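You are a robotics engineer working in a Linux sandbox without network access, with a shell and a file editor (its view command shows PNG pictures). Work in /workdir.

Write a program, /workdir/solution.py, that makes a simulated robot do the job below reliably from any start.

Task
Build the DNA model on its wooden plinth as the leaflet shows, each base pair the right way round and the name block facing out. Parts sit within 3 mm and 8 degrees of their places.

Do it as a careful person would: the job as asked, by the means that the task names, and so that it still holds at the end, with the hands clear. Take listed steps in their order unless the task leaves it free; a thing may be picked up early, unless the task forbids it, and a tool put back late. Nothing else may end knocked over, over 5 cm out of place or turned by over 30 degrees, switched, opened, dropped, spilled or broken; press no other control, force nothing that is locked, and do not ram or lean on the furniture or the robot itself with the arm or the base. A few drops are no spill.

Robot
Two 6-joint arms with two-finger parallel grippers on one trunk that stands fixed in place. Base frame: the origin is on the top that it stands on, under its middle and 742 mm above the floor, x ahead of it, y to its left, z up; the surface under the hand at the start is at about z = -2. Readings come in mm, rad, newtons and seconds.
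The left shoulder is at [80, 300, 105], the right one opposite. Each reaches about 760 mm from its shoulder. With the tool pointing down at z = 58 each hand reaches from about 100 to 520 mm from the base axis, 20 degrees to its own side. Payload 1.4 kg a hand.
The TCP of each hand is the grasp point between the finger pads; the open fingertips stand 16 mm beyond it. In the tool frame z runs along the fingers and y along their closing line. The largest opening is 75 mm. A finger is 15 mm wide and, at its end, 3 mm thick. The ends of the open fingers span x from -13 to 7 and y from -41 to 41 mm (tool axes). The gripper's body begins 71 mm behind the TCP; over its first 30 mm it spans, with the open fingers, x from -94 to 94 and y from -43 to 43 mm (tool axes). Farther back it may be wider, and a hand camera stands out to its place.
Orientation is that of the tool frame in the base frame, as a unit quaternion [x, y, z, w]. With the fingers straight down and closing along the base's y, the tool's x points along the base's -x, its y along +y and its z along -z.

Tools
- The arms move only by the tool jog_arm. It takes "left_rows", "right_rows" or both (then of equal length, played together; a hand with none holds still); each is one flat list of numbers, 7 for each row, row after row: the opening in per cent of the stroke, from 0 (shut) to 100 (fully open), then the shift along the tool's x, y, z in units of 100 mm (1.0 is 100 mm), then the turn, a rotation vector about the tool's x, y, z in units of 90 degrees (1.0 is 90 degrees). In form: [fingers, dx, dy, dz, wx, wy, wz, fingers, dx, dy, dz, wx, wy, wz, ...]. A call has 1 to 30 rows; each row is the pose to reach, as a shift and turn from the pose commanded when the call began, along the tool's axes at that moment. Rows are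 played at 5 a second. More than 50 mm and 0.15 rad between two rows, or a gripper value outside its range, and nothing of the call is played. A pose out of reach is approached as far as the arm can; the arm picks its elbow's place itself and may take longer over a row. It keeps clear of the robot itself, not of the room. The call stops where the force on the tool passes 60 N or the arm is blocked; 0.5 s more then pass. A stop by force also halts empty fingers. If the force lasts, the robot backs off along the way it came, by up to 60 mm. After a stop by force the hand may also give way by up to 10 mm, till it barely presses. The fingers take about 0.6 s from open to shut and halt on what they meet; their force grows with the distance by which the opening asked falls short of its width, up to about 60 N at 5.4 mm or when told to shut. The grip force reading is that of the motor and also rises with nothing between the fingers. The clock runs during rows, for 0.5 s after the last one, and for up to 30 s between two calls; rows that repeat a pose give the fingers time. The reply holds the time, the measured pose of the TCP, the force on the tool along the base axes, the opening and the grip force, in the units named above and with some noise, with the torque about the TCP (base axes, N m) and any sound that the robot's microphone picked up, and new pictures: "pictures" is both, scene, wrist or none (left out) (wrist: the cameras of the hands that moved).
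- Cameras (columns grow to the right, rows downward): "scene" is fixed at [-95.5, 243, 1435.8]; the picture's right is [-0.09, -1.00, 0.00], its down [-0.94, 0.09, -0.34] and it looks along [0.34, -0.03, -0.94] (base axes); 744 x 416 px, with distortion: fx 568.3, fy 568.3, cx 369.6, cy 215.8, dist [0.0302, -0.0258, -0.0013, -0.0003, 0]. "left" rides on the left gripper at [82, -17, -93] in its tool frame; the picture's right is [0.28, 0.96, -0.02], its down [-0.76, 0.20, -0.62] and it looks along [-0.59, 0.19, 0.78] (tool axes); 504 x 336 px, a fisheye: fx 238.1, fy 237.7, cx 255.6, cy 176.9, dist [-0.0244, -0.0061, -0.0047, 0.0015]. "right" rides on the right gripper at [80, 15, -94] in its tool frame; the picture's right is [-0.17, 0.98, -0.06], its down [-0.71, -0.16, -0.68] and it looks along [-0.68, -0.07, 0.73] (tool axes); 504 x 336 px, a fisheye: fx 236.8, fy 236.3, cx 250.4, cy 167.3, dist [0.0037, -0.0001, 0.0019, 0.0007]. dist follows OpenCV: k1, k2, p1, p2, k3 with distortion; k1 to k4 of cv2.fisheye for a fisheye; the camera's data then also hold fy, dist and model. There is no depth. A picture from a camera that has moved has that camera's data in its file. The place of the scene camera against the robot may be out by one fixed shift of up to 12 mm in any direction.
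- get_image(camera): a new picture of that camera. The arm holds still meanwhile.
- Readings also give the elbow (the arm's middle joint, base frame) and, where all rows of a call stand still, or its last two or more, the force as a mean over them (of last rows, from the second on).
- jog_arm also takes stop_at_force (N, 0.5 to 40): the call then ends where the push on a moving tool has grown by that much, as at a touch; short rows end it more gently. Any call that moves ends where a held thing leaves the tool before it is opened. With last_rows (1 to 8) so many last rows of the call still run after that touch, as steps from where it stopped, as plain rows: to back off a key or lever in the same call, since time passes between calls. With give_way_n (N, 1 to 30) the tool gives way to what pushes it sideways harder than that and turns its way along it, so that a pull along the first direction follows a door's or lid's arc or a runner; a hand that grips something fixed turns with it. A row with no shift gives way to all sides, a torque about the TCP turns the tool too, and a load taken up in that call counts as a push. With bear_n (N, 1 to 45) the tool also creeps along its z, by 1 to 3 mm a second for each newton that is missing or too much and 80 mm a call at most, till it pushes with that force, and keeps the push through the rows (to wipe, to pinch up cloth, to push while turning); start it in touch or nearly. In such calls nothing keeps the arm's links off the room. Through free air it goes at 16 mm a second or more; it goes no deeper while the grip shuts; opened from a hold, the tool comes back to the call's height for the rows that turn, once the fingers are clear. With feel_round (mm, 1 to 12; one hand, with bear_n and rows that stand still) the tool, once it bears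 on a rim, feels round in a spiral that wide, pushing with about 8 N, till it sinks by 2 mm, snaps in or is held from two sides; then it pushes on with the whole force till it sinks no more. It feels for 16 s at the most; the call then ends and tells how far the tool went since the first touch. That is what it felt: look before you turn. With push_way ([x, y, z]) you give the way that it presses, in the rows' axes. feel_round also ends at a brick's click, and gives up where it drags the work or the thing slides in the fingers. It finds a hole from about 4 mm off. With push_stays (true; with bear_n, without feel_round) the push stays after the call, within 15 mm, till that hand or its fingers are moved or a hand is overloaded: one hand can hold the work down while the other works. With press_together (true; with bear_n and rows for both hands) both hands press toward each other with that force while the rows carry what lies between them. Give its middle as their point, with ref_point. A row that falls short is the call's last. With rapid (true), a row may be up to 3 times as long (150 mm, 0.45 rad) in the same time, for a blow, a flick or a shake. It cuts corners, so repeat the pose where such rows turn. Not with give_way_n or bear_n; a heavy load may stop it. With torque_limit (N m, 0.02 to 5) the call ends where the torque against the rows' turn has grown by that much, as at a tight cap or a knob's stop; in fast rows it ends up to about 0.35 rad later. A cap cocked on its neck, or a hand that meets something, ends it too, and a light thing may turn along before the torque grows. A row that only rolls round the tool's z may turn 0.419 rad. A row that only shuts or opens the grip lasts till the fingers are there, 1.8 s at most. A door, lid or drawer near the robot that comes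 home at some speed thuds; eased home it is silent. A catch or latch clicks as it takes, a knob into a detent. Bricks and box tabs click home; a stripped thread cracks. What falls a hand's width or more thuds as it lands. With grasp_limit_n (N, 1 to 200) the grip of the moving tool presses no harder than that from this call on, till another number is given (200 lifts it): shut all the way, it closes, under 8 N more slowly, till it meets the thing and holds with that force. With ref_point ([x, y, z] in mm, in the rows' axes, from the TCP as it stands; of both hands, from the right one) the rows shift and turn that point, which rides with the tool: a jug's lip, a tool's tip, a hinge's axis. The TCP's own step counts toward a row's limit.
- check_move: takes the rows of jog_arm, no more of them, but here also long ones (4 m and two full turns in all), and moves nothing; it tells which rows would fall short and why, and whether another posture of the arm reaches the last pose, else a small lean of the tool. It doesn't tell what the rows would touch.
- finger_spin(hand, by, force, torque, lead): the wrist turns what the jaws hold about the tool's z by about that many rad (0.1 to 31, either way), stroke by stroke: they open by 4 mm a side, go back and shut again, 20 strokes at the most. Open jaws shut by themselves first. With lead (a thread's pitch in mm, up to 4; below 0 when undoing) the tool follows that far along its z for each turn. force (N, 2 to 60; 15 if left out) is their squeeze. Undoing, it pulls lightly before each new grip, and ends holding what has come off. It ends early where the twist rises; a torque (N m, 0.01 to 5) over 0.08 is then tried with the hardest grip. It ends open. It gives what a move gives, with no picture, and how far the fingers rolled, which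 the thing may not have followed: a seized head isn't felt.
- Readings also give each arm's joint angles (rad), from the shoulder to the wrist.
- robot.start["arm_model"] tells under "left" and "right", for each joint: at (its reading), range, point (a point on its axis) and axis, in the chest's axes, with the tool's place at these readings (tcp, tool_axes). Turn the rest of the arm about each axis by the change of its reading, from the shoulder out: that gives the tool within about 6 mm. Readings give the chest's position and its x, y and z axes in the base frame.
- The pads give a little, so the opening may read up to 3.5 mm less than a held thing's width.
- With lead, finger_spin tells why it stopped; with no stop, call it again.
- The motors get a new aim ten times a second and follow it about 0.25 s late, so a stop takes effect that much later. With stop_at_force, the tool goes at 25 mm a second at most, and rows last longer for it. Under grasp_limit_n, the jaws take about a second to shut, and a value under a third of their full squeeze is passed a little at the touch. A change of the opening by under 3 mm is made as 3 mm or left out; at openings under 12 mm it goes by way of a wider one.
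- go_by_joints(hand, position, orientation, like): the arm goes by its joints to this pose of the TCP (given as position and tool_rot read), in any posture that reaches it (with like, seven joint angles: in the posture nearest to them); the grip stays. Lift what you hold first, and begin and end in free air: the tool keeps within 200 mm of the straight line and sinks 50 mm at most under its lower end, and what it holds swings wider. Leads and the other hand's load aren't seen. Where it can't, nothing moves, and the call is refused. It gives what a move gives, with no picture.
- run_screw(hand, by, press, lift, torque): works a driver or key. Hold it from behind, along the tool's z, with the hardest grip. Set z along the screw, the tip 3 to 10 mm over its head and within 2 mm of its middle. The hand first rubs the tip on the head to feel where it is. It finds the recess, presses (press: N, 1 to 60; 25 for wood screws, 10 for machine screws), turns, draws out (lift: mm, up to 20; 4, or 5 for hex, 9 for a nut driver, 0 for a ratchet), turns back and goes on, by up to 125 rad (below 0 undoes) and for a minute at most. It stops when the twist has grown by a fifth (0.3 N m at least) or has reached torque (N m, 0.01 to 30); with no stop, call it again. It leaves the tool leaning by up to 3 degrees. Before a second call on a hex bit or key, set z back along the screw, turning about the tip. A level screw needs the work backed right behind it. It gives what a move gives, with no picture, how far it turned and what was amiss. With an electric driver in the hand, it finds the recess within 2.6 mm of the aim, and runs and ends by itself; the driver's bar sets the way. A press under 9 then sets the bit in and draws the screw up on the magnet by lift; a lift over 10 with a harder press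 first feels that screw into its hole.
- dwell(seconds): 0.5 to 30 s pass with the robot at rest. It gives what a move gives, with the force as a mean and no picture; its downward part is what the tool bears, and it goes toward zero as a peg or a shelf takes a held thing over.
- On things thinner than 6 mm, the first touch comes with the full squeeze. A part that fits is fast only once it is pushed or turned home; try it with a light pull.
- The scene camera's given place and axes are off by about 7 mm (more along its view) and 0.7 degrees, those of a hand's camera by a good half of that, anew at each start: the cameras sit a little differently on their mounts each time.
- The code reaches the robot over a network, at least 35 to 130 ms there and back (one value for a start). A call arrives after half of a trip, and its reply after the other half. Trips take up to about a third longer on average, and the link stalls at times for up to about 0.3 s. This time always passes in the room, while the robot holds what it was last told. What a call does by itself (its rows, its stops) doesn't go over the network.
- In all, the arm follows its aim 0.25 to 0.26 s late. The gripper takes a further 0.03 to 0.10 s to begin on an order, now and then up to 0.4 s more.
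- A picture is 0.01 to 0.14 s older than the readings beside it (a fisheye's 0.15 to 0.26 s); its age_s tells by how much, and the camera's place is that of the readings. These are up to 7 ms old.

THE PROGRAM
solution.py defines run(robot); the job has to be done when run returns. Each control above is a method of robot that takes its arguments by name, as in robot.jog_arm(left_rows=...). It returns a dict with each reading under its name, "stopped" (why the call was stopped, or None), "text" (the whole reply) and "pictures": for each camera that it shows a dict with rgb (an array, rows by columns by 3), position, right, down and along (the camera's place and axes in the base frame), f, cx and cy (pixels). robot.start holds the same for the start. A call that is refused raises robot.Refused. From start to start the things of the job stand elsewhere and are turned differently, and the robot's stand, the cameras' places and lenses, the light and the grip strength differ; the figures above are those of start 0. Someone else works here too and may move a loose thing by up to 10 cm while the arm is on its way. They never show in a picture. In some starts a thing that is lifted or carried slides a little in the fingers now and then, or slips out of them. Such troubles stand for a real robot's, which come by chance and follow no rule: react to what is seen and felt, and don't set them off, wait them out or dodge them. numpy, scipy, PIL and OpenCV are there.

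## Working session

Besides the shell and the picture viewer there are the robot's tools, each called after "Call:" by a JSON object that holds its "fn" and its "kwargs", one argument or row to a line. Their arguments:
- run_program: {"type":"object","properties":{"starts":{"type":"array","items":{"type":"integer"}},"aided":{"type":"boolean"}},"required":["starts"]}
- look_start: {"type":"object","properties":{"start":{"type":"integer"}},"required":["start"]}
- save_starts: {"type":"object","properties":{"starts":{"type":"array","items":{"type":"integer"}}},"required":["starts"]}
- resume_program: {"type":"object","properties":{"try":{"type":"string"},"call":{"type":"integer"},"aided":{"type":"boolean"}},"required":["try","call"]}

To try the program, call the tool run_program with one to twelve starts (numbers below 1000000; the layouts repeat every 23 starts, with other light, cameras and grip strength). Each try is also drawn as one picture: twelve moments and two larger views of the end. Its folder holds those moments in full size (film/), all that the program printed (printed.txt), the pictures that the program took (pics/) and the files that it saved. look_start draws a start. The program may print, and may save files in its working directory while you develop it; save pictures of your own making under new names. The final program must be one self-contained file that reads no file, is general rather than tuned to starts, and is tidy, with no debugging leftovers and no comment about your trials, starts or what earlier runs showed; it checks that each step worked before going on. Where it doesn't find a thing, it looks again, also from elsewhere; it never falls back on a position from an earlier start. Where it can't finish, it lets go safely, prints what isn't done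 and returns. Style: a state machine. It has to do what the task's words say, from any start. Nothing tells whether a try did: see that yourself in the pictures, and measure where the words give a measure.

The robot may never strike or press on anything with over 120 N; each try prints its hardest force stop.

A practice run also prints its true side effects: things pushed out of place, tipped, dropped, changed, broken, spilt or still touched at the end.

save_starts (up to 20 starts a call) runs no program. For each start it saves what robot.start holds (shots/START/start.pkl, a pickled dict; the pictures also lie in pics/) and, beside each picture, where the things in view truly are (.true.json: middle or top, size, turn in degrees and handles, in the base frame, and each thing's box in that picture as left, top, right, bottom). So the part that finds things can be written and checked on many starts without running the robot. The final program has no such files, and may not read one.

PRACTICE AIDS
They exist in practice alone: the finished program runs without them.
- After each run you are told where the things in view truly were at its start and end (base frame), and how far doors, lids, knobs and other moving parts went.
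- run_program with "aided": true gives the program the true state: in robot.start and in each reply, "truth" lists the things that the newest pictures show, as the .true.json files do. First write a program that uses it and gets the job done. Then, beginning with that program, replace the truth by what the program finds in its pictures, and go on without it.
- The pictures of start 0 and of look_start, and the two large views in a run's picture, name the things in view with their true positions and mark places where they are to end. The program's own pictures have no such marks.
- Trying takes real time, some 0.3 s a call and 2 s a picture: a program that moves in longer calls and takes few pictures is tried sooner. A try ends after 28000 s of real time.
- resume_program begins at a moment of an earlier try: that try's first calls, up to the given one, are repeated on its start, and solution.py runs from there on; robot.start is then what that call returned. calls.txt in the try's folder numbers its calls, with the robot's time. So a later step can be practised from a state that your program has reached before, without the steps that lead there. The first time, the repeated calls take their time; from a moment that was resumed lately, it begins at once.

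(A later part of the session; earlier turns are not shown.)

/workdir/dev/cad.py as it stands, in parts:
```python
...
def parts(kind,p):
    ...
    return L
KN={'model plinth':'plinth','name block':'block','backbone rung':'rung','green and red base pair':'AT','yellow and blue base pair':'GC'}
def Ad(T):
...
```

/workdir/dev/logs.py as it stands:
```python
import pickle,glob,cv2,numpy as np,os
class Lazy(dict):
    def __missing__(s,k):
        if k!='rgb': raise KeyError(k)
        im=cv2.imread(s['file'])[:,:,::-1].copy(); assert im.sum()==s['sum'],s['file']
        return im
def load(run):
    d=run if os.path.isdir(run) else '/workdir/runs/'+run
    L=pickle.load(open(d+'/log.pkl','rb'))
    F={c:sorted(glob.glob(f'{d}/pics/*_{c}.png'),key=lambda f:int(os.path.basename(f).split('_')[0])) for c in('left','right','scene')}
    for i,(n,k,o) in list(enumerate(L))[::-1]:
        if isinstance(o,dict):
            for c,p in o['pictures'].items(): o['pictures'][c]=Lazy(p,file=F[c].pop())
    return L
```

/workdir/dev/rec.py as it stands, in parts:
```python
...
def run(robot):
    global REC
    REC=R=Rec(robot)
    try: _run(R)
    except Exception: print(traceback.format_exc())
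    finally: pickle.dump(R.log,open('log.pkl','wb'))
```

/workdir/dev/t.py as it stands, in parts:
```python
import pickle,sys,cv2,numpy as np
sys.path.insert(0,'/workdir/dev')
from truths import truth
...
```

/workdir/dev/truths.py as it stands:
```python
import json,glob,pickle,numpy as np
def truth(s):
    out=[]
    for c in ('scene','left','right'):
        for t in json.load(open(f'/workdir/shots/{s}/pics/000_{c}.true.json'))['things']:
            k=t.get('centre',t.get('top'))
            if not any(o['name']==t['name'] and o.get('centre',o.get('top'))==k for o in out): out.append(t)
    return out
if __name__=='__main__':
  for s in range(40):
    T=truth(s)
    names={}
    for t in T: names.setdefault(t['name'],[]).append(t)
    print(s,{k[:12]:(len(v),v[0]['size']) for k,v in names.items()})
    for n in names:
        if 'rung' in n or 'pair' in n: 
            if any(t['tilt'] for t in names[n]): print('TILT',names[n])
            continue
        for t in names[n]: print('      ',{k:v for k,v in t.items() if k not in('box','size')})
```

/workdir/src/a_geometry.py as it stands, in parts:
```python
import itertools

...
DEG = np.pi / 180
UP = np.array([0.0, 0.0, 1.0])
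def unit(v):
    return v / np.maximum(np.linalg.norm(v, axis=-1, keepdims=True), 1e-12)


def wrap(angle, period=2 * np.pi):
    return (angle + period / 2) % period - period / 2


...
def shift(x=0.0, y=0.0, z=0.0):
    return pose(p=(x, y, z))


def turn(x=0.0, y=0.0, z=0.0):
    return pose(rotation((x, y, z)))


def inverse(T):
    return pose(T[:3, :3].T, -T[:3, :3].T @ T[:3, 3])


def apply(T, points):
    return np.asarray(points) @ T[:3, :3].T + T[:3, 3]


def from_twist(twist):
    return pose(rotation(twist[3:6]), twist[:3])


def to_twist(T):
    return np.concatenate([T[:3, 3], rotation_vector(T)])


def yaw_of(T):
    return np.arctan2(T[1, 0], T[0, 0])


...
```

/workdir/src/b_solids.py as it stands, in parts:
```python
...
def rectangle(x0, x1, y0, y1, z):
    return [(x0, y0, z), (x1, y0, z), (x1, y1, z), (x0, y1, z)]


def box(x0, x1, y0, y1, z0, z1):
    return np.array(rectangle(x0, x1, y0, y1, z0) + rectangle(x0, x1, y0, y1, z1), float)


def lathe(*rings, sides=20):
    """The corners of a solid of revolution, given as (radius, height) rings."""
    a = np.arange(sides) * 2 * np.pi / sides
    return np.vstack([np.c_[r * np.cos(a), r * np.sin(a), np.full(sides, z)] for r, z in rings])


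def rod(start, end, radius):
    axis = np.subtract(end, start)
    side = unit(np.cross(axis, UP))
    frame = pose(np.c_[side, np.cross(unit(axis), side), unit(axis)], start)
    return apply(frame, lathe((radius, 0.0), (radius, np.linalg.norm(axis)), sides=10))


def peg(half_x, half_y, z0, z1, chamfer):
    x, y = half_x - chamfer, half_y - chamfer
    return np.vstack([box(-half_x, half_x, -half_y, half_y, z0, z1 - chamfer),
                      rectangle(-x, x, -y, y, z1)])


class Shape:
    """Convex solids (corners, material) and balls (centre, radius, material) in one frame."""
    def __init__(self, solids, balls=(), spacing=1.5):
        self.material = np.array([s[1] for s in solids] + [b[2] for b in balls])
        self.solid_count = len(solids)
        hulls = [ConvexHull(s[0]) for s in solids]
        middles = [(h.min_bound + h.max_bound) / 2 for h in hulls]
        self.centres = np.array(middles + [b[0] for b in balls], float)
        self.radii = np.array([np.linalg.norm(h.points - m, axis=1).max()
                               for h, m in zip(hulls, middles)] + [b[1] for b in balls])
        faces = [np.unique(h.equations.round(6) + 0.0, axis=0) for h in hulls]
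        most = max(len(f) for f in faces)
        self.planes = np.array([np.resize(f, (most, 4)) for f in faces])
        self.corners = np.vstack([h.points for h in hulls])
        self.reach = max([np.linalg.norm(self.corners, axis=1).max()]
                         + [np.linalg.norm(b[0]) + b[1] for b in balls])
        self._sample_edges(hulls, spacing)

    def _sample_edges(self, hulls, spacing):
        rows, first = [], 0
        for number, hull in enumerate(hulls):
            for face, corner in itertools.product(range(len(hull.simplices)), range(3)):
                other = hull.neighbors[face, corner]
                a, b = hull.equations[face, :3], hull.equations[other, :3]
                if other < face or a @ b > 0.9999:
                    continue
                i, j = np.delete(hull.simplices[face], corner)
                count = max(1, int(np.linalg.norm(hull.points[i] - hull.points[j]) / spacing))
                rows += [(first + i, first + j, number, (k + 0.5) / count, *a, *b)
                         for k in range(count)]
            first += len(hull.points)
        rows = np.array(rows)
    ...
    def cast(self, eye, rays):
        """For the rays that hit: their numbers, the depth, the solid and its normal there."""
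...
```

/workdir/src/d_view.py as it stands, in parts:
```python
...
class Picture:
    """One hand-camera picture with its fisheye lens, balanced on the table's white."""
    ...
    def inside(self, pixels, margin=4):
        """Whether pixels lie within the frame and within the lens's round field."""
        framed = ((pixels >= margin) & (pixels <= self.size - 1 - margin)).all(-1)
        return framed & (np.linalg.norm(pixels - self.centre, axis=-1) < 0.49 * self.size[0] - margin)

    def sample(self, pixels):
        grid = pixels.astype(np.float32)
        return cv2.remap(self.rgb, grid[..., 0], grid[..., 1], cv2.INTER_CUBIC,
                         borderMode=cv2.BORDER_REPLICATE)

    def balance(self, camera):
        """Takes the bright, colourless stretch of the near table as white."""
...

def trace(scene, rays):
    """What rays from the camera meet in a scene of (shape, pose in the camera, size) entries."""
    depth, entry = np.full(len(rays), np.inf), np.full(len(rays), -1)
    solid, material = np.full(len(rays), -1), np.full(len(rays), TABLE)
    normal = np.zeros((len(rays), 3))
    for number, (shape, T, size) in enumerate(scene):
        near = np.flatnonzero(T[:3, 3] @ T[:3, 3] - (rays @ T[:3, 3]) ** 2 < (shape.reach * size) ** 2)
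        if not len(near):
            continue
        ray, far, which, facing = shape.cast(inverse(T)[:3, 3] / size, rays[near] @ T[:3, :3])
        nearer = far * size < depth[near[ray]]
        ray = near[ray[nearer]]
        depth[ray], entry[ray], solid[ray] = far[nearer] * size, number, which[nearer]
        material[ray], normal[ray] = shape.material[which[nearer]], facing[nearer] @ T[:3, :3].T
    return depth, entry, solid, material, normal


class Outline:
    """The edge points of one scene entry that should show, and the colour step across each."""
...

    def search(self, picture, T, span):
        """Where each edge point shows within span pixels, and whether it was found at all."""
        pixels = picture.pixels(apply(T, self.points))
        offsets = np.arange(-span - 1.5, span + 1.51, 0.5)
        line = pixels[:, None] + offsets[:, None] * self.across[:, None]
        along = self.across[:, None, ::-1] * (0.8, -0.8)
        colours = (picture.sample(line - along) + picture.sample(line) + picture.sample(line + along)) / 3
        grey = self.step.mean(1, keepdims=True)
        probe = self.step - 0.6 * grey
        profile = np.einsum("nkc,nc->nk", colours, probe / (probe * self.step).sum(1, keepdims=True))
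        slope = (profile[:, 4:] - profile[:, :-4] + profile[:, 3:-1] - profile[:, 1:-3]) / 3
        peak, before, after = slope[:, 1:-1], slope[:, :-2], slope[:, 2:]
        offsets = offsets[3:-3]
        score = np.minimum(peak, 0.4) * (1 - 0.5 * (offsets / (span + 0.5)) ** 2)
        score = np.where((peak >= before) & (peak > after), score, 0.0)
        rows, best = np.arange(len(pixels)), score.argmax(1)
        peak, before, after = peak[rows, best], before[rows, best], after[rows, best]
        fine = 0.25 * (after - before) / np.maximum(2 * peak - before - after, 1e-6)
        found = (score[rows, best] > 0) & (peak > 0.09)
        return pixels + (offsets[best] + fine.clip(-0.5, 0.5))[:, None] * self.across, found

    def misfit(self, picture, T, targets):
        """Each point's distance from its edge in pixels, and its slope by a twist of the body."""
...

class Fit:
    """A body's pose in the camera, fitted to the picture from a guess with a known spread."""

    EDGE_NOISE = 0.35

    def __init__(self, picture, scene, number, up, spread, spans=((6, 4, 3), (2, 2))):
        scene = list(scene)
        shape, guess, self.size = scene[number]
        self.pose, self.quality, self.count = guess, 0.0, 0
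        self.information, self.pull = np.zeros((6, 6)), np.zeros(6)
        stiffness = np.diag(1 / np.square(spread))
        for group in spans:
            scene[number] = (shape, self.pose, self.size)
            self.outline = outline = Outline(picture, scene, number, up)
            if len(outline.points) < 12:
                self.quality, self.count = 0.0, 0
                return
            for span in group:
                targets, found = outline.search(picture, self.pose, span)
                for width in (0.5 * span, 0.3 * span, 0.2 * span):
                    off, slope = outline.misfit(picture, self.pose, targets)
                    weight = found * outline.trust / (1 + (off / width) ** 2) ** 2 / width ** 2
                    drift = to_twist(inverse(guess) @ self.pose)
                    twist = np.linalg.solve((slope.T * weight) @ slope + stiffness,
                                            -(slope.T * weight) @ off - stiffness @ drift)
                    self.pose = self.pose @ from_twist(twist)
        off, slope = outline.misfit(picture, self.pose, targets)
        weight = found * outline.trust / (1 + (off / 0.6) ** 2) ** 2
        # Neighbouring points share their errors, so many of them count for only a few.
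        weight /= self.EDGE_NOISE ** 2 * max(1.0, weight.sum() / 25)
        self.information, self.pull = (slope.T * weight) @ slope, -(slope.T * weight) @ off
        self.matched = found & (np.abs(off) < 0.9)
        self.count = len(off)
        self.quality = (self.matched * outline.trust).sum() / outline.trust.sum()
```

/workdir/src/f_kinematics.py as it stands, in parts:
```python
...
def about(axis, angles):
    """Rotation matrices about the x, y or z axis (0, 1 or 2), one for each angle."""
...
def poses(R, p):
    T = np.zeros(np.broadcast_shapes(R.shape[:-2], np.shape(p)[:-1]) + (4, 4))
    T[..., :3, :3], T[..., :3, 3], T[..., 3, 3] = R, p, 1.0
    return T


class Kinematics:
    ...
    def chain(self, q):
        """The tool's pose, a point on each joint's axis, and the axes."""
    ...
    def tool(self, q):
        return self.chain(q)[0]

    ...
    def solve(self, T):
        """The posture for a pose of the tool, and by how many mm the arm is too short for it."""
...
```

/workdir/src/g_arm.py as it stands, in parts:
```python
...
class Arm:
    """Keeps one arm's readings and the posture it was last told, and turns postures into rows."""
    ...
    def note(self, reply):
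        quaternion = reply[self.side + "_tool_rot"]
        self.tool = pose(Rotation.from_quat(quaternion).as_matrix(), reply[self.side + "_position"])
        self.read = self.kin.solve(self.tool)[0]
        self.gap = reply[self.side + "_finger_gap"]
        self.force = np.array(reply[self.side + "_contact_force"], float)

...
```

View /workdir/view/a.png

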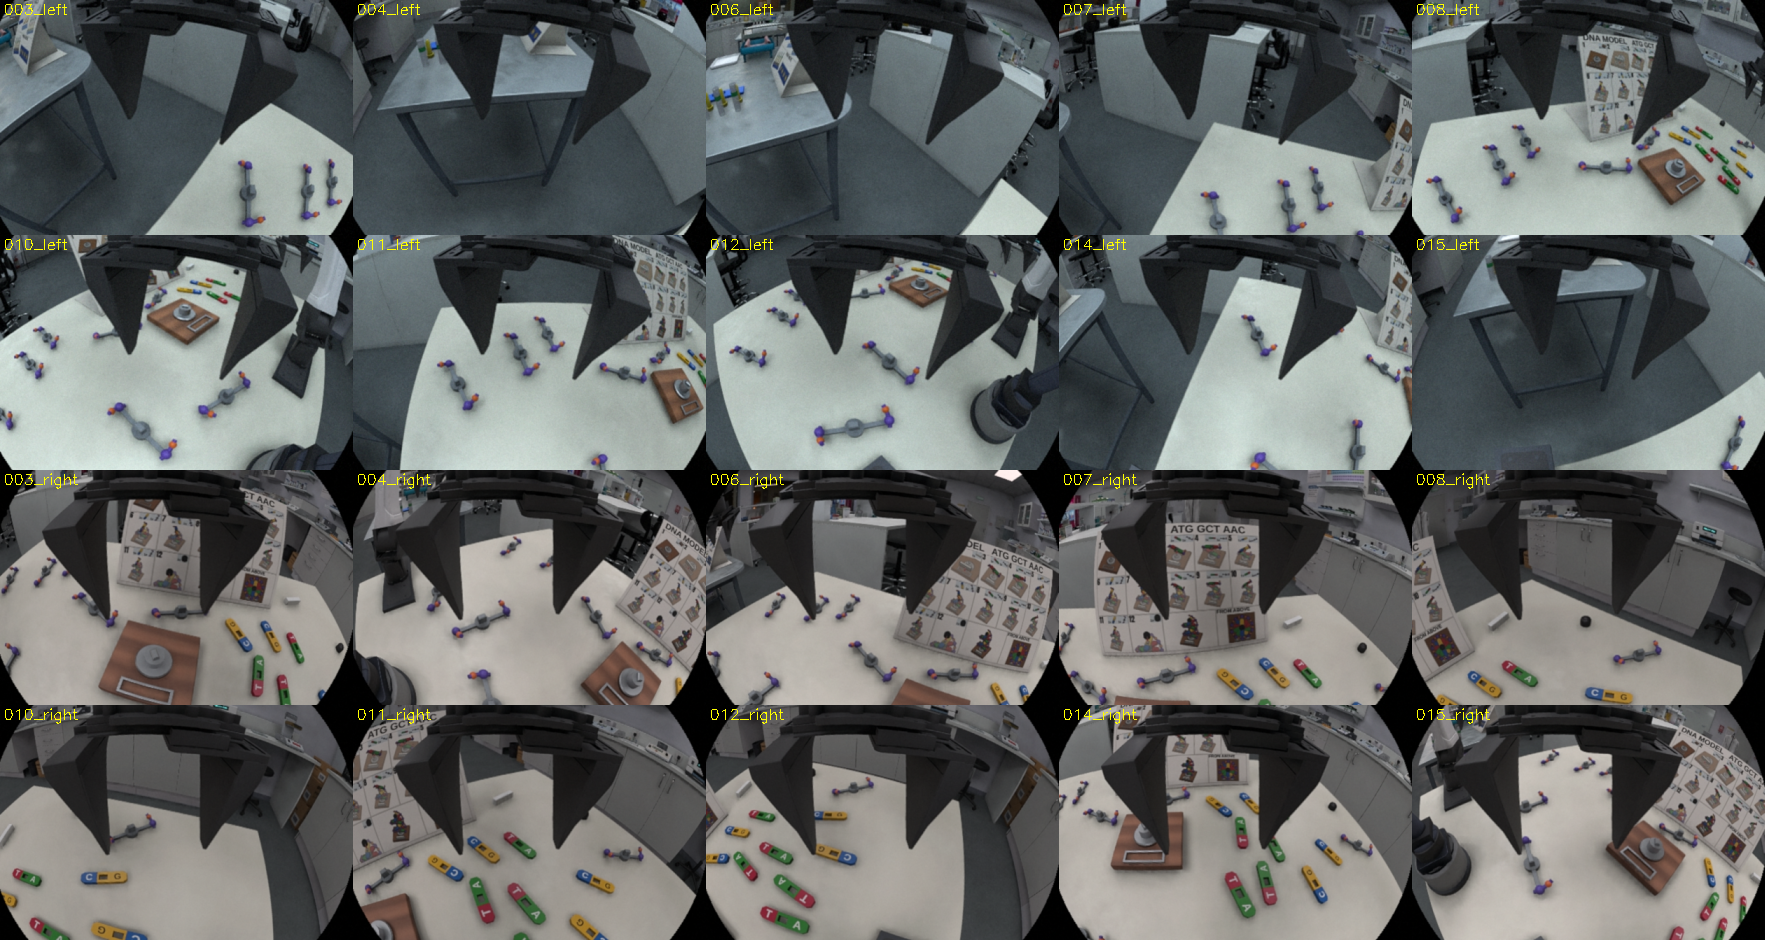

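```bash
cd /workdir && cat > src/c_kit.py <<'E'
# ---------------------------------------------------------------------------
# The kit at its nominal size, and the gripper
# ---------------------------------------------------------------------------

# The leaflet's strand from the plinth up; its last base points at the name block.
STRAND = "ATGGCTAAC"
TWIST = 36 * DEG
HUB_HEIGHT, PAIR_HEIGHT, PEG_TOP = 10.0, 8.0, 26.0
PLINTH_TOP, PLINTH_HUB, FRAME_Y = 21.0, 46.0, -53.0


def rung_shape():
    solids = [(lathe((15, 0), (15, HUB_HEIGHT)), GREY), (peg(8, 5, HUB_HEIGHT, PEG_TOP, 1.5), GREY)]
    balls = []
    sugar, phosphate = (55, 0, 10), (52.6, 16.1, 18.9)
    backbone = [(54.1, -9.9, 4.2), sugar, phosphate, (50.1, 22.7, 22.6)]
    for T in (turn(), turn(z=np.pi)):
        solids.append((apply(T, box(12, 55, -4, 4, 2.5, 8.1)), GREY))
        solids += [(apply(T, rod(a, b, 3.5)), PURPLE) for a, b in zip(backbone, backbone[1:])]
        balls += [(apply(T, sugar), 8.1, PURPLE), (apply(T, phosphate), 5.7, ORANGE)]
    return Shape(solids, balls)


def pair_shape(long_colour, short_colour):
    def end(x):
        outline = ((abs(x), 10.85), (36.8, 10.85), (43.7, 5.8))
        return np.vstack([box(a, a, -b, b, 0, PAIR_HEIGHT) for a, b in outline]) * (np.sign(x), 1, 1)

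    walls = ((-8.3, 8.3, 5.3, 10.85), (-8.3, 8.3, -10.85, -5.3), (-12, -8.3, -10.85, 10.85))
    return Shape([(end(8.3), long_colour), (end(-12), short_colour)]
                 + [(box(*wall, 0, PAIR_HEIGHT), long_colour) for wall in walls])


def plinth_shape():
    slab = np.vstack([peg(69.6, 69.6, 4.5, PLINTH_TOP, 1.6), rectangle(-65, 65, -65, 65, 0)])
    frame = ((-39.6, 39.6, 8.7, 12.3), (-39.6, 39.6, -12.3, -8.7), (36, 39.6, -8.7, 8.7),
             (-39.6, -36, -8.7, 8.7))
    first_peg = turn(z=-90 * DEG - len(STRAND) * TWIST)
    return Shape([(slab, WOOD), (lathe((28.4, PLINTH_TOP), (28.4, 28.8), sides=32), STEEL),
                  (lathe((15.1, 28.8), (15.1, PLINTH_HUB)), STEEL),
                  (apply(first_peg, peg(8, 5, PLINTH_HUB, 53, 1.5)), STEEL)]
                 + [(box(*wall, PLINTH_TOP, 27) + (0, FRAME_Y, 0), STEEL) for wall in frame])


def finger_shape(side):
    """A finger in the tool's axes with its pad at y = 0, and the gripper's body behind it."""
    sections = [rectangle(-5.4, 6.3, 0, 2.7, 16), rectangle(-28.9, 5.7, 0.8, 7.6, -10.7),
                rectangle(-62.3, 7.1, 3.4, 23, -47.5)]
    solids = [(sections[0] + sections[1], FINGER), (sections[1] + sections[2], FINGER),
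              (box(-64, 8, -1, 27, -75, -46), UNKNOWN), (box(-94, 8, -45, 28, -100, -59), UNKNOWN)]
    return Shape([(np.multiply(corners, (1, side, 1)), material) for corners, material in solids])


class Kind:
    """A sort of part: its shape, how many the kit has, and the colour patches that betray it."""

    def __init__(self, name, shape, count, symmetry, patches):
        self.name, self.shape, self.count = name, shape, count
        self.symmetry, self.patches = symmetry, patches


RUNG = Kind("rung", rung_shape(), len(STRAND), np.pi, [(PURPLE, (55, 0, 10), 70, 700)])
PAIR_AT = Kind("A-T pair", pair_shape(GREEN, RED), sum(base in "AT" for base in STRAND), 2 * np.pi,
               [(GREEN, (17, 0, 6), 250, 2500), (RED, (-27, 0, 6), 150, 1500)])
PAIR_GC = Kind("G-C pair", pair_shape(YELLOW, BLUE), sum(base in "GC" for base in STRAND), 2 * np.pi,
               [(YELLOW, (17, 0, 6), 250, 2500), (BLUE, (-27, 0, 6), 150, 1500)])
PLINTH = Kind("plinth", plinth_shape(), 1, 2 * np.pi, [(WOOD, (0, 0, 14), 4000, 30000)])
BLOCK = Kind("name block", Shape([(box(-35, 35, -8, 8, 0, 20), WHITE)]), 1, np.pi,
             [(WHITE, (0, 0, 10), 150, 3500)])
CAP = Kind("cap", Shape([(lathe((14.6, 0), (14.6, 16.2), (11.9, 21), (6, 24)), BLACK)]), 1, 1e-3,
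           [(BLACK, (0, 0, 11), 350, 1300)])
KINDS = (PLINTH, RUNG, PAIR_AT, PAIR_GC, CAP, BLOCK)
FINGERS = {side: finger_shape(side) for side in (1, -1)}


E
python3 - <<'E'
import re
p='/workdir/src/b_solids.py'; s=open(p).read()
s=s.replace('''        self._sample_edges(hulls, spacing)

''','''        self._sample_edges(hulls, spacing)
        self._sample_inside()

    def _sample_inside(self):
        spots = [self.corners] + [self.centres[self.solid_count:] + way * self.radii[self.solid_count:, None]
                                  for way in (-1, 1)]
        self.low, self.high = np.vstack(spots).min(0), np.vstack(spots).max(0)
        spots = np.random.default_rng(0).uniform(self.low, self.high, (600, 3))
        eye = UP * 20 * self.reach
        rays = unit(spots - eye)
        ray, depth, solid, _ = self.cast(eye, rays)
        self.spots = (eye + rays[ray] * (depth[:, None] + 2.0))[:120]
        self.spot_materials = self.material[solid][:120]

''')
open(p,'w').write(s)
p='/workdir/src/d_view.py'; s=open(p).read()
s=s.replace('''

def trace(scene''','''
    def colour_masks(self):
        """For each material, the pixels that could show it."""
        hue, saturation, value = cv2.split(
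            cv2.cvtColor(cv2.GaussianBlur(self.rgb, (0, 0), 0.7), cv2.COLOR_RGB2HSV))
        coloured = (saturation > 0.3) & (saturation * value > 0.09)
        hues = {RED: (335, 372), ORANGE: (0, 34), WOOD: (4, 46), YELLOW: (32, 72), GREEN: (85, 170),
                BLUE: (200, 243), PURPLE: (240, 300)}
        masks = {material: coloured & ((hue - low) % 360 < high - low)
                 for material, (low, high) in hues.items()}
        smooth = cv2.GaussianBlur(value, (0, 0), 1.0)
        around = cv2.morphologyEx(smooth, cv2.MORPH_CLOSE, np.ones((61, 61), np.uint8))
        masks[STEEL] = ~coloured
        masks[GREY] = ~coloured & (value > 0.2 * around) & (value < 0.75 * around)
        masks[WHITE] = ~coloured & (smooth > 0.35 * around) & (smooth < 0.84 * around) & (around > 0.55)
        masks[BLACK] = ~coloured & (value < 0.42 * around) & (around > 0.55)
        return masks


def trace(scene''')
i=s.index('    def search(self, picture, T, span)')
s=s[:i]+'''    def _probe(self):
        """Weights that turn a colour difference into a share of the expected step."""
        probe = self.step - 0.6 * self.step.mean(1, keepdims=True)
        return probe / (probe * self.step).sum(1, keepdims=True)

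    def hunt(self, picture, T, covariance):
        """The twist, of many drawn from the covariance, that lays most points on their edges."""
        chance = np.random.default_rng(0)
        some = chance.permutation(len(self.points))[:80]
        points, across, probe = self.points[some], self.across[some], self._probe()[some]
        best = mean = np.zeros(6)
        for reach in (3.5, 3.0, 2.5, 2.0, 1.5):
            twists = np.vstack([best, chance.multivariate_normal(mean, covariance, 300)])
            turns = Rotation.from_rotvec(twists[:, 3:]).as_matrix()
            pixels = picture.pixels(apply(T, points @ turns.transpose(0, 2, 1) + twists[:, None, :3]))
            step = picture.sample(pixels + reach * across) - picture.sample(pixels - reach * across)
            score = (step * probe).sum(2).clip(0, 0.6) @ self.trust[some]
            elite = twists[np.argsort(-score)[:20]]
            best, mean, covariance = elite[0], elite[:8].mean(0), np.cov(elite.T) + 0.05 * covariance
        return best

'''+s[i:]
s=s.replace('''        grey = self.step.mean(1, keepdims=True)
        probe = self.step - 0.6 * grey
        profile = np.einsum("nkc,nc->nk", colours, probe / (probe * self.step).sum(1, keepdims=True))
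''','''        profile = np.einsum("nkc,nc->nk", colours, self._probe())
''')
i=s.index('class Fit:')
s=s[:i]+'''class Fit:
    """A body's pose in the camera, fitted to the picture from a guess with a known covariance."""

    EDGE_NOISE = 0.35
    FEWEST_POINTS = 14

    def __init__(self, picture, scene, number, up, covariance, hunt=False):
        scene = list(scene)
        shape, guess, self.size = scene[number]
        self.pose, self.quality, self.count = guess, 0.0, 0
        stiffness = np.linalg.inv(covariance)
        for spans in ((), (3, 2), (2,)) if hunt else ((4, 3, 2), (2,)):
            scene[number] = (shape, self.pose, self.size)
            self.outline = outline = Outline(picture, scene, number, up)
            if len(outline.points) < self.FEWEST_POINTS:
                return
            if not spans:
                self.pose = guess @ from_twist(outline.hunt(picture, guess, covariance))
            for span in spans:
                targets, found = outline.search(picture, self.pose, span)
                for width in (0.6 * span, 0.3 * span):
                    off, slope = outline.misfit(picture, self.pose, targets)
                    weight = found * outline.trust / (1 + (off / width) ** 2) ** 2 / width ** 2
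                    drift = to_twist(inverse(guess) @ self.pose)
                    twist = np.linalg.solve((slope.T * weight) @ slope + stiffness,
                                            -(slope.T * weight) @ off - stiffness @ drift)
                    self.pose = self.pose @ from_twist(twist)
        off, slope = outline.misfit(picture, self.pose, targets)
        weight = found * outline.trust / (1 + (off / 0.6) ** 2) ** 2
        # Neighbouring points share their errors, so many of them count for only a few.
        weight /= self.EDGE_NOISE ** 2 * max(1.0, weight.sum() / 25)
        self.information, self.pull = (slope.T * weight) @ slope, -(slope.T * weight) @ off
        self.covariance = np.linalg.inv(self.information + stiffness)
        self.matched = found & (np.abs(off) < 0.9)
        self.count = len(off)
        self.quality = self.matched @ outline.trust / outline.trust.sum()


'''
open(p,'w').write(s)
E
cat > src/h_world.py <<'E'
# ---------------------------------------------------------------------------
# What is believed about the parts and about the arms' errors
# ---------------------------------------------------------------------------


def spread(mm, degrees):
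    """Standard deviations of a twist."""
    return np.r_[np.broadcast_to(mm, 3), np.broadcast_to(degrees, 3) * DEG]


LYING_ANYWHERE = spread((30, 30, 0.1), (0.1, 0.1, 20))


class Belief:
    """One Kalman filter over all that is estimated; each member owns a slice of its state."""

    def __init__(self):
        self.covariance, self.members = np.zeros((0, 0)), []

    def add(self, member, deviations):
        count = len(self.covariance)
        member.slot = np.arange(count, count + len(deviations))
        self.covariance = np.pad(self.covariance, (0, len(deviations)))
        self.members.append(member)
        self.loosen(member, deviations)

    def remove(self, member):
        self.members.remove(member)
        self.covariance = np.delete(np.delete(self.covariance, member.slot, 0), member.slot, 1)
        for other in self.members:
            other.slot = other.slot - len(member.slot) * (other.slot > member.slot[0])

    def loosen(self, member, deviations):
        self.covariance[member.slot, member.slot] += np.square(deviations)

    def forget(self, member, deviations):
        self.covariance[member.slot] = self.covariance[:, member.slot] = 0.0
        self.loosen(member, deviations)

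    def absorb(self, fit, predict):
        """Takes in a fit; predict gives the expected pose in the camera and its Jacobian."""
        done = np.zeros(len(self.covariance))
        for _ in range(3):
            expected, jacobian = predict()
            cross = self.covariance @ jacobian.T
            gain = cross @ np.linalg.inv(np.eye(6) + fit.information @ jacobian @ cross)
            surprise = to_twist(inverse(expected) @ fit.pose) + jacobian @ done
            step = gain @ (fit.pull + fit.information @ surprise) - done
            for member in self.members:
                member.correct(step[member.slot])
            done += step
        self.covariance -= gain @ fit.information @ cross.T
        self.covariance = (self.covariance + self.covariance.T) / 2


class Numbers:
    """Plain estimated numbers."""

    def __init__(self, belief, values, deviations):
        self.values = np.array(values, float)
        belief.add(self, deviations)

    def correct(self, step):
        self.values += step


class Frame:
    """An estimated pose relative to a parent frame."""

    def __init__(self, belief, parent, local, deviations):
        self.belief, self.parent, self.local = belief, parent, local
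        self.slide = np.eye(4)
        belief.add(self, deviations)

    def correct(self, step):
        self.local = self.local @ from_twist(step)

    def pose(self):
        return (self.parent.pose() if self.parent else np.eye(4)) @ self.slide @ self.local

    def jacobian(self):
        """How the frame's twist, about the base's origin and axes, depends on the state."""
        jacobian = self.parent.jacobian() if self.parent else np.zeros((6, len(self.belief.covariance)))
        jacobian[:, self.slot] = adjoint(self.pose())
        return jacobian

    def put(self, parent, local, deviations):
        self.parent, self.local = parent, local
        self.belief.forget(self, deviations)


class Linkage(Numbers):
    """An arm's true end: its joints read with offsets, have backlash and sag under load."""

    def __init__(self, belief, kin):
        self.kin = kin
        self.foot = Frame(belief, None, shift(*kin.base), spread(4, (1, 1, 2)))
        super().__init__(belief, np.zeros(15), np.repeat([1.8, 0.1, 0.5], [6, 6, 3]) * DEG)
        self.read, self.heading = np.zeros(6), np.zeros(6)

    def _effects(self, read):
        points = self.kin.chain(read)[1]
        levers = np.linalg.norm((points[4] - points[1:4])[:, :2], axis=1) / (400, 250, 74)
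        return np.hstack([np.eye(6), np.diag(self.heading), np.eye(6)[:, 1:4] * levers])

    def errors(self, read):
        """What has to be added to the joints' readings."""
        return self._effects(read) @ self.values

    def mounting(self):
        return self.foot.pose() @ shift(*-self.kin.base)

    def pose(self):
        return self.mounting() @ self.kin.tool(self.read + self.errors(self.read))

    def jacobian(self):
        by_joint = self.kin.jacobian(self.read + self.errors(self.read), np.zeros(3))
        jacobian = self.foot.jacobian()
        jacobian[:, self.slot] = adjoint(self.mounting()) @ by_joint @ self._effects(self.read)
        return jacobian


class Hand:
    """Where an arm's jaws, fingers and camera truly are."""

    WOBBLE = spread(0.45, 0.13)

    def __init__(self, belief, arm, start_picture):
        self.belief, self.arm = belief, arm
        self.linkage = Linkage(belief, arm.kin)
        self.flange = Frame(belief, self.linkage, np.eye(4), spread(1.5, 0.7))
        self.jaws = Frame(belief, self.flange, np.eye(4), self.WOBBLE)
        mount = inverse(arm.tool) @ start_picture.read_pose
        self.camera = Frame(belief, self.jaws, mount, spread(4, 0.35))
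        self.fingers = [Frame(belief, self.jaws, np.eye(4), spread(0.25, 0.25)) for _ in FINGERS]
        for finger, side in zip(self.fingers, FINGERS):
            finger.shape, finger.sightings = FINGERS[side], 0
        self.follow()

    def follow(self):
        """Takes over the arm's latest readings."""
        self.linkage.read, self.linkage.heading = self.arm.read, self.arm.lag / Arm.STICKING
        self.jaws.put(self.flange, np.eye(4), self.WOBBLE)
        for finger, side in zip(self.fingers, FINGERS):
            finger.slide = shift(y=side * self.arm.gap / 2)


class Part(Frame):
    """One piece of the kit."""

    def __init__(self, belief, kind, parent, local):
        super().__init__(belief, parent, local, LYING_ANYWHERE)
        self.kind, self.shape, self.sightings = kind, kind.shape, 0


class World:
    """The table, the parts found so far and the hands."""

    def __init__(self, arms, start):
        self.belief = Belief()
        self.scale = Numbers(self.belief, [1.0], [0.05])
        self.table = Frame(self.belief, None, shift(z=-4), spread((0, 0, 5), 0))
        self.hands = [Hand(self.belief, arm, Picture(start["pictures"][arm.side])) for arm in arms]
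        self.parts = []

    @property
    def size(self):
        return self.scale.values[0]

    def of_kind(self, kind):
        return [part for part in self.parts if part.kind is kind]

    def add(self, kind, T):
        local = shift(*T[:2, 3]) @ turn(z=yaw_of(T))
        self.parts.append(Part(self.belief, kind, self.table, local))
        return self.parts[-1]

    def drop(self, part):
        self.parts.remove(part)
        self.belief.remove(part)


E
cat > src/i_look.py <<'E'
# ---------------------------------------------------------------------------
# Bringing the belief up to date with a picture
# ---------------------------------------------------------------------------


class Look:
    """Fits what is known to one picture, finds what is new in it and drops what has gone."""

    FARTHEST = 520.0

    def __init__(self, world, hand, data):
        self.world, self.hand, self.belief = world, hand, world.belief
        self.picture = Picture(data)
        self.picture.balance(hand.camera.pose())
        self.masks = self.picture.colour_masks()
        self.fits = {}
        for finger in hand.fingers:
            if finger.sightings < 8 and hand.arm.gap > 30:
                self.track(finger, 0.6)
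        self.track_parts(3.0)
        for kind in KINDS:
            for guess in self.guesses(kind):
                self.discover(kind, guess)
        self.track_parts(8.0)

    def size_of(self, body):
        return 1.0 if body in self.hand.fingers else self.world.size

    def scene(self):
        """The bodies that may show, and their entries for tracing."""
        back = inverse(self.hand.camera.pose())
        bodies = self.hand.fingers + self.world.parts
        return bodies, [(body.shape, back @ body.pose(), self.size_of(body)) for body in bodies]

    def expect(self, body, size, local=np.eye(4)):
        """The pose in the camera at which a model of that size covers the body, and its Jacobian."""
        place = body.pose() @ local
        T = inverse(self.hand.camera.pose()) @ place
        jacobian = adjoint(inverse(place)) @ (body.jacobian() - self.hand.camera.jacobian())
        if body not in self.hand.fingers:
            T[:3, 3] *= size / self.world.size
            jacobian[:3] *= size / self.world.size
            jacobian[:3, self.world.scale.slot[0]] = -T[:3, 3] @ T[:3, :3] / self.world.size
        return T, jacobian

    def doubt(self, body, local=np.eye(4)):
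        T, jacobian = self.expect(body, self.size_of(body), local)
        return T, jacobian @ self.belief.covariance @ jacobian.T

    def blur(self, T, covariance):
        """By how many pixels a body's expected place in the picture may be off."""
        sight = unit(T[:3, 3] @ T[:3, :3])
        across = np.trace(covariance[:3, :3]) - sight @ covariance[:3, :3] @ sight
        mm = np.sqrt(across / 2 + 600 * np.trace(covariance[3:, 3:]))
        return mm * self.picture.focal[0] / np.linalg.norm(T[:3, 3])

    def take(self, body, fit):
        self.belief.absorb(fit, lambda: self.expect(body, fit.size))
        self.fits[body] = fit
        body.sightings += 1

    def track(self, body, least_quality):
        T, covariance = self.doubt(body)
        bodies, scene = self.scene()
        fit = Fit(self.picture, scene, bodies.index(body), self.hand.camera.pose()[2, :3],
                  covariance, hunt=self.blur(T, covariance) > 2.0)
        self.last = fit
        drift = to_twist(inverse(T) @ fit.pose)
        if fit.quality >= least_quality and drift @ np.linalg.solve(covariance, drift) < 40:
            self.take(body, fit)
        return fit

    def track_parts(self, most_blur):
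        eye = self.hand.camera.pose()[:3, 3]
        for part in sorted(self.world.parts, key=lambda p: np.linalg.norm(p.pose()[:3, 3] - eye)):
            T, covariance = self.doubt(part)
            if (part not in self.fits and np.linalg.norm(T[:3, 3]) < self.FARTHEST
                    and self.picture.inside(self.picture.pixels(T[:3, 3]), -20)
                    and self.blur(T, covariance) < most_blur):
                self.track(part, 0.7)

    def agreement(self, shape, poses_in_camera):
        """For each pose, the share of the shape's spots that the picture shows in their colour."""
        seen = shape.spots * self.world.size @ poses_in_camera[:, :3, :3].transpose(0, 2, 1)
        pixels = self.picture.pixels(seen + poses_in_camera[:, None, :3, 3])
        column, row = pixels.round().astype(int).clip(0, self.picture.size - 1).transpose(2, 0, 1)
        shares = [self.masks[material][row, column][:, shape.spot_materials == material].mean(1)
                  for material in np.unique(shape.spot_materials)]
        return np.mean(shares, axis=0)

    def guesses(self, kind):
        """For each patch of colour that no known body explains, poses of a part that would."""
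        for material, anchor, least_area, most_area in kind.patches:
            mask = cv2.morphologyEx(self.masks[material].astype(np.uint8), cv2.MORPH_OPEN,
                                    np.ones((3, 3), np.uint8))
            count, numbers, stats, middles = cv2.connectedComponentsWithStats(mask)
            for number in 1 + np.argsort(-stats[1:, cv2.CC_STAT_AREA]):
                camera, size = self.hand.camera.pose(), self.world.size
                ray = camera[:3, :3] @ self.picture.rays(middles[number])
                far = (self.world.table.local[2, 3] + anchor[2] * size - camera[2, 3]) / ray[2]
                area = stats[number, cv2.CC_STAT_AREA] * (far / self.picture.focal[0]) ** 2
                if not (0 < far < self.FARTHEST and ray[2] < -0.3 and least_area < area < most_area):
                    continue
                pixels = np.argwhere(numbers == number)[:, ::-1]
                rays = self.picture.rays(pixels[::1 + len(pixels) // 40])
                bodies, scene = self.scene()
                known = [entry for body, entry in zip(bodies, scene)
                         if body in self.fits or body.parent is not self.world.table]
                if np.mean(trace(known, rays)[1] >= 0) > 0.4:
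                    continue
                turns = about(2, np.arange(0, 360, 4) * DEG)
                options = poses(turns, camera[:3, 3] + far * ray - turns @ anchor * size)
                shares = self.agreement(kind.shape, inverse(camera) @ options)
                if shares.max() > 0.4 or kind is BLOCK:
                    best = options[sum(np.roll(shares, k) for k in range(-2, 3)).argmax()]
                    yield [best @ turn(z=k * np.pi / 2) for k in range(4 if kind is PLINTH else 1)]

    def fit_new(self, kind, guess):
        T, covariance = self.doubt(self.world.table, inverse(self.world.table.pose()) @ guess)
        sight = unit(T[:3, 3] @ T[:3, :3])
        mm, degrees = {PLINTH: (10, 8), BLOCK: (9, 15), CAP: (3, 0.1)}.get(kind, (3, 4))
        loose = np.diag(spread((mm, mm, 0.3), (0.2, 0.2, degrees)) ** 2)
        loose[3:5, 3:5] += covariance[3:5, 3:5]
        loose[:3, :3] += np.outer(sight, sight) * covariance[2, 2] / sight[2] ** 2
        scene = [entry for body, entry in zip(*self.scene())
                 if body in self.fits or body.parent is not self.world.table]
        return Fit(self.picture, scene + [(kind.shape, T, self.world.size)], len(scene),
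                   self.hand.camera.pose()[2, :3], loose, hunt=True)

    def discover(self, kind, guesses):
        fit = max((self.fit_new(kind, guess) for guess in guesses), key=lambda f: f.quality)
        self.tried = getattr(self, "tried", []) + [(kind, fit)]
        if fit.quality < 0.8 or fit.count < 20:
            return
        options = []
        for part in self.world.of_kind(kind):
            T, jacobian = self.expect(part, fit.size)
            yaw = yaw_of(inverse(T) @ fit.pose)
            turned = fit.turned(wrap(yaw, kind.symmetry) - yaw)
            drift = to_twist(inverse(T) @ turned.pose)
            covariance = jacobian @ self.belief.covariance @ jacobian.T + turned.covariance
            options.append((drift @ np.linalg.solve(covariance, drift), np.linalg.norm(drift[:3]),
                            part, turned))
        if options and min(options, key=lambda o: o[0])[0] < 40:
            _, _, part, turned = min(options, key=lambda o: o[0])
            if part not in self.fits:
                self.take(part, turned)
            return
        for _, distance, part, _ in options:
            if distance < 25:
                if part in self.fits:
                    return
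                print("moved", kind.name, distance)
                self.world.drop(part)
        self.take(self.world.add(kind, self.hand.camera.pose() @ fit.pose), fit)


E
python3 - <<'E'
p='/workdir/src/d_view.py'; s=open(p).read()
s=s.rstrip('\n')+'''

    def turned(self, yaw):
        """The same fit for a body that looks alike after this turn about its z."""
        twin, change = copy.copy(self), adjoint(turn(z=yaw))
        twin.pose, twin.pull = self.pose @ turn(z=yaw), change.T @ self.pull
        twin.information = change.T @ self.information @ change
        twin.covariance = change.T @ self.covariance @ change
        return twin


'''
open(p,'w').write(s)
p='/workdir/src/a_geometry.py'; s=open(p).read()
s=s.replace('import itertools','import copy\nimport itertools').replace('''def yaw_of''','''def adjoint(T):
    """Carries a twist from a frame into the frame in which that one has the pose T."""
    A = np.zeros((6, 6))
    A[:3, :3] = A[3:, 3:] = T[:3, :3]
    x, y, z = T[:3, 3]
    A[:3, 3:] = np.array([(0, -z, y), (z, 0, -x), (-y, x, 0)]) @ T[:3, :3]
    return A


def yaw_of''')
open(p,'w').write(s)
E
cat > dev/lib.py <<'E'
import os
os.environ['OMP_NUM_THREADS']=os.environ['OPENBLAS_NUM_THREADS']='1'
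import sys,glob,time,pickle
sys.path.insert(0,'/workdir/dev')
for f in sorted(glob.glob('/workdir/src/*.py')): exec(compile(open(f).read(),f,'exec'))
from logs import load
from truths import truth
np.set_printoptions(precision=2,suppress=True,linewidth=200)
KN={'model plinth':PLINTH,'name block':BLOCK,'backbone rung':RUNG,'green and red base pair':PAIR_AT,'yellow and blue base pair':PAIR_GC}
def draw(look,sc=2):
    pic=look.picture
    im=cv2.resize((np.sqrt(pic.rgb[:,:,::-1].clip(0,9))*220).clip(0,255).astype(np.uint8),None,fx=sc,fy=sc,interpolation=cv2.INTER_CUBIC)
    txt=[]
    for f,c in [(f,(0,0,255)) for k,f in getattr(look,'tried',[])]+[(f,(0,255,0)) for f in look.fits.values()]:
        if not f.count: continue
        for u,m in zip(pic.pixels(apply(f.pose,f.outline.points)),f.matched):
            x,y=((u+.5)*sc).astype(int); im[max(y-1,0):y+1,max(x-1,0):x+1]=c if m else (255,0,255)
        txt.append((pic.pixels(f.pose[:3,3]),f'{f.quality:.2f}',c))
    im=im[::-1,::-1].copy()
    for u,t,c in txt: cv2.putText(im,t,tuple(((pic.size-u)*sc).astype(int)+(8,14)),0,.4,(0,0,0),1)
    return im
def sheet(ims,cols,out='/workdir/view/a.png'):
    ims=list(ims)
    while len(ims)%cols: ims.append(ims[0]*0)
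    cv2.imwrite(out,np.vstack([np.hstack(ims[i:i+cols]) for i in range(0,len(ims),cols)]))
E
cat > dev/surv.py <<'E'
exec(open('/workdir/dev/lib.py').read())
def survey(run,verbose=False):
    L=load(run)
    class R: start=L[0][2]
    arms=[Arm(R,s) for s in('left','right')]; W=World(arms,R.start); looks=[]; t=time.time()
    for i,(n,k,o) in enumerate(L):
        for h in W.hands:
            a=h.arm; old=a.read; a.note(o); a.lag=(a.lag+a.read-old).clip(-a.STICKING,a.STICKING); h.follow()
            if a.side in o['pictures']:
                lk=Look(W,h,o['pictures'][a.side]); looks.append(lk); lk.cam=h.camera.pose()
                if verbose: print(len(looks)-1,a.side,f'{W.size:.3f}',len(W.parts),' '.join(f"{getattr(b,'kind',None) and b.kind.name[0] or 'F'}{f.quality:.2f}" for b,f in lk.fits.items()),'| x',' '.join(f'{k.name[0]}{f.quality:.2f}' for k,f in getattr(lk,'tried',[]) if f.quality<.8 and f.count))
    tr=truth(int(run.split('start')[1])%23); E=[]
    for x in tr:
        P=[p.pose()[:2,3]-x['centre'][:2] for p in W.of_kind(KN[x['name']])]
        E.append(min(P,key=np.linalg.norm) if P else (999,999))
    E=np.array(E)
    print(run,f't {time.time()-t:.1f} scale {W.size:.3f} true {tr[0]["size"][0]/140:.3f} z {W.table.local[2,3]:.1f}',tr[0]['foot_top_z'][0],{k.name[:4]:[p.sightings for p in W.of_kind(k)] for k in KINDS},'err',np.median(E,0),np.abs(E-np.median(E,0)).max().round(1),'F',[f.sightings for h in W.hands for f in h.fingers])
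    return W,looks
if __name__=='__main__':
    if sys.argv[1]=='all':
        for r in sorted(glob.glob('/workdir/runs/007_*')): survey(r)
    else:
        W,looks=survey(sys.argv[1],True)
        if sys.argv[2:]: sheet([draw(looks[int(k)],1.5) for k in sys.argv[2:]],2)
E
python3 dev/surv.py 007_start3
```

```text
0 left 0.955 3 F0.95 F1.00 r0.91 r0.97 r0.97 | x n0.22
1 right 0.939 14 F0.96 F0.80 r0.98 r0.88 r0.86 A0.94 A0.93 A1.00 G0.97 G0.94 G0.98 c1.00 n0.85 | x A0.17 n0.50 n0.65 n0.59 n0.51 n0.31 n0.48 n0.33 n0.61 n0.21 n0.74 n0.67 n0.41 n0.32 n0.04 n0.54
2 left 0.952 14 F0.99 F0.94 r0.85 r0.99 r0.90 | x 
3 right 0.965 15 F1.00 F0.99 A0.95 r0.98 r0.98 G0.99 A0.97 G0.99 A1.00 p0.92 r0.95 | x n0.60 n0.43 n0.39 n0.57 n0.75 n0.48 n0.67 n0.40 n0.60 n0.49
4 left 0.965 15 F0.96 F0.88 | x n0.22 n0.20 n0.67 n0.17
5 right 0.967 18 F0.84 F0.96 p0.92 r0.97 r0.98 r0.80 r0.98 r0.97 r0.99 | x r0.77 n0.37 n0.30 n0.35 n0.32
6 left 0.967 18 F0.80 F1.00 | x n0.67 n0.34 n0.19 n0.28
7 right 0.970 18 F0.92 r0.95 r0.98 r0.97 G1.00 r0.97 r1.00 r0.97 | x n0.41 n0.52
8 left 0.968 18 F1.00 F0.72 r0.92 r0.96 r1.00 | x n0.33
9 right 0.969 19 F0.95 F0.94 G0.98 r0.99 G0.96 A0.99 r0.88 n0.97 | x A0.46 A0.10 n0.69 n0.24 n0.33 n0.59 n0.25 n0.25 n0.70 n0.34 n0.39 n0.60 n0.40 n0.52
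10 left 0.965 19 F0.90 F0.92 r0.76 r0.98 r0.82 r0.92 p0.90 r0.96 | x n0.24 n0.16 n0.18
11 right 0.962 20 F0.69 F0.89 G0.96 A0.95 G1.00 r0.96 c1.00 n0.94 n0.89 | x A0.27 G0.14 n0.57 n0.44 n0.06 n0.56
12 left 0.961 21 F0.93 F1.00 r0.95 r0.95 r0.98 r0.91 p0.89 r0.96 r0.95 n0.84 | x n0.28 n0.49 n0.19 n0.16 n0.15 n0.66
13 right 0.959 22 F0.98 F0.74 G0.97 A0.76 r0.98 A0.95 G0.96 n0.96 | x n0.41 n0.56 n0.76 n0.10
14 left 0.958 22 F0.87 F0.98 r0.81 r0.97 r0.97 r0.94 p0.92 r0.97 r0.96 | x n0.45 n0.57 n0.63
15 right 0.958 22 F0.95 F1.00 A0.92 A0.92 G1.00 p0.91 G0.98 G0.98 G0.98 A0.92 r0.97 r0.97 n0.97 | x n0.39 n0.68 n0.09 n0.52 n0.44 n0.77 n0.53 n0.23 n0.42
16 left 0.963 22 r0.98 r0.98 r0.96 r0.98 r0.85 | x c0.00 n0.32 n0.38 n0.77 n0.72
17 right 0.963 25 F0.94 G0.97 A0.94 A0.94 G0.98 G1.00 A0.98 G0.98 r0.99 A0.93 A0.93 n0.81 | x n0.20 n0.17 n0.24 n0.43 n0.68 n0.63 n0.49 n0.41 n0.45 n0.67 n0.41
18 left 0.963 25 r0.95 r0.97 r0.97 r0.93 | x n0.16
19 right 0.962 25 A0.91 A0.93 G0.98 p0.88 A0.95 A0.97 G0.96 r0.97 G0.97 r0.95 r0.94 G0.98 | x n0.34 n0.68 n0.62 n0.58 n0.46 n0.11 n0.31
20 left 0.962 25 r1.00 | x n0.25 n0.12 n0.64 n0.05
21 right 0.962 25 r0.89 A1.00 p0.82 A0.99 r0.98 A1.00 G0.72 r0.91 G0.96 | x c0.26 n0.30 n0.05 n0.72 n0.79 n0.76 n0.47 n0.77
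007_start3 t 8.3 scale 0.962 true 0.964 z -1.9 -9.0 {'plin': [8], 'rung': [10, 9, 7, 11, 11, 6, 3, 7, 3], 'A-T ': [7, 6, 7, 3, 2], 'G-C ': [8, 8, 6, 4], 'cap': [2], 'name': [1, 4, 1, 1, 1]} err [-13.15  -1.44] 3.7 F [8, 8, 8, 8]
```

```bash
cd /workdir && python3 dev/surv.py all | sed 's#/workdir/runs/##'; python3 dev/surv.py 007_start3 9 11 17 19 >/dev/null
```

```text
moved rung 9.636421669075723
007_start1 t 9.6 scale 1.070 true 1.071 z 1.5 0.0 {'plin': [2], 'rung': [11, 7, 8, 6, 3, 8, 5, 4, 3], 'A-T ': [11, 11, 10, 6, 7], 'G-C ': [10, 5, 5, 3], 'cap': [1], 'name': [3, 1, 1, 1, 1]} err [-11.11  -0.05] 8.3 F [8, 8, 8, 8]
moved rung 2.314757942387271
moved name block 7.564839799911077
moved name block 8.544988956317201
007_start13 t 9.6 scale 1.044 true 1.043 z -3.8 -9.0 {'plin': [6], 'rung': [6, 8, 8, 7, 10, 6, 6, 7, 3], 'A-T ': [10, 10, 10, 8, 4], 'G-C ': [10, 4, 3, 3], 'cap': [7], 'name': [1, 1, 2, 1, 1, 1, 2, 1]} err [-7.58 12.14] 15.8 F [8, 8, 8, 7]
007_start17 t 8.6 scale 1.021 true 1.021 z -2.5 -7.0 {'plin': [4], 'rung': [8, 8, 8, 8, 3, 5, 6, 3, 3], 'A-T ': [10, 8, 6, 7, 3], 'G-C ': [10, 11, 11, 4], 'cap': [10], 'name': [1, 1, 2, 2, 2, 1, 1]} err [-10.66   2.23] 3.9 F [8, 8, 8, 8]
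007_start2 t 7.9 scale 0.969 true 0.971 z -4.4 -7.0 {'plin': [8], 'rung': [9, 7, 13, 6, 10, 10, 7, 8, 5], 'A-T ': [4, 6, 6, 5, 2], 'G-C ': [5, 5, 8, 6], 'cap': [7], 'name': [3, 1, 1, 1, 1, 1, 1]} err [3.95 2.72] 119.7 F [8, 8, 8, 8]
moved rung 20.018720990148726
moved rung 17.698708340204377
moved A-T pair 22.45799558436621
moved G-C pair 20.654482132471287
moved rung 14.828792554835909
moved G-C pair 14.950360363344819
moved cap 12.826344428780102
moved plinth 11.309616933098388
moved A-T pair 8.800501589491835
moved A-T pair 8.612061973265043
moved A-T pair 8.28771773608902
moved A-T pair 8.911004000850387
moved A-T pair 16.930756397552717
moved A-T pair 18.317358473993515
moved G-C pair 8.047211150318068
moved G-C pair 17.287391707215335
moved G-C pair 7.074938579007113
moved G-C pair 16.6452340586931
moved A-T pair 5.675029754550854
moved A-T pair 5.022880791301008
moved G-C pair 4.759680452915305
moved name block 3.9221158774145417
007_start22 t 10.1 scale 0.960 true 0.943 z -1.1 0.0 {'plin': [3], 'rung': [8, 7, 4, 5, 3, 3, 3, 2, 2, 2], 'A-T ': [2, 2, 1, 2, 4, 2, 1, 1, 2, 1, 1], 'G-C ': [1, 1, 5, 5, 2, 1, 1], 'cap': [3], 'name': [1, 1, 1, 1, 1]} err [  4.4  -39.71] 74.7 F [8, 8, 8, 8]
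007_start3 t 7.7 scale 0.962 true 0.964 z -1.9 -9.0 {'plin': [8], 'rung': [10, 9, 7, 11, 11, 6, 3, 7, 3], 'A-T ': [7, 6, 7, 3, 2], 'G-C ': [8, 8, 6, 4], 'cap': [2], 'name': [1, 4, 1, 1, 1]} err [-13.15  -1.44] 3.7 F [8, 8, 8, 8]
007_start5 t 7.4 scale 0.944 true 0.943 z -2.6 -6.0 {'plin': [5], 'rung': [9, 11, 12, 11, 11, 8, 4, 3, 2], 'A-T ': [5, 7, 6, 4, 3], 'G-C ': [6, 8, 2, 2], 'cap': [2], 'name': [1, 1, 1, 1, 1, 1, 1, 1, 1]} err [10.29 -0.89] 2.8 F [8, 8, 8, 8]
moved name block 3.520928719519705
007_start8 t 9.1 scale 0.965 true 0.964 z -1.2 -6.0 {'plin': [6], 'rung': [5, 8, 9, 6, 6, 11, 5, 4, 5], 'A-T ': [10, 11, 10, 5, 4], 'G-C ': [9, 12, 8, 7], 'cap': [6], 'name': [1, 6, 1, 1, 1]} err [-11.77   3.93] 4.3 F [8, 8, 8, 8]
```

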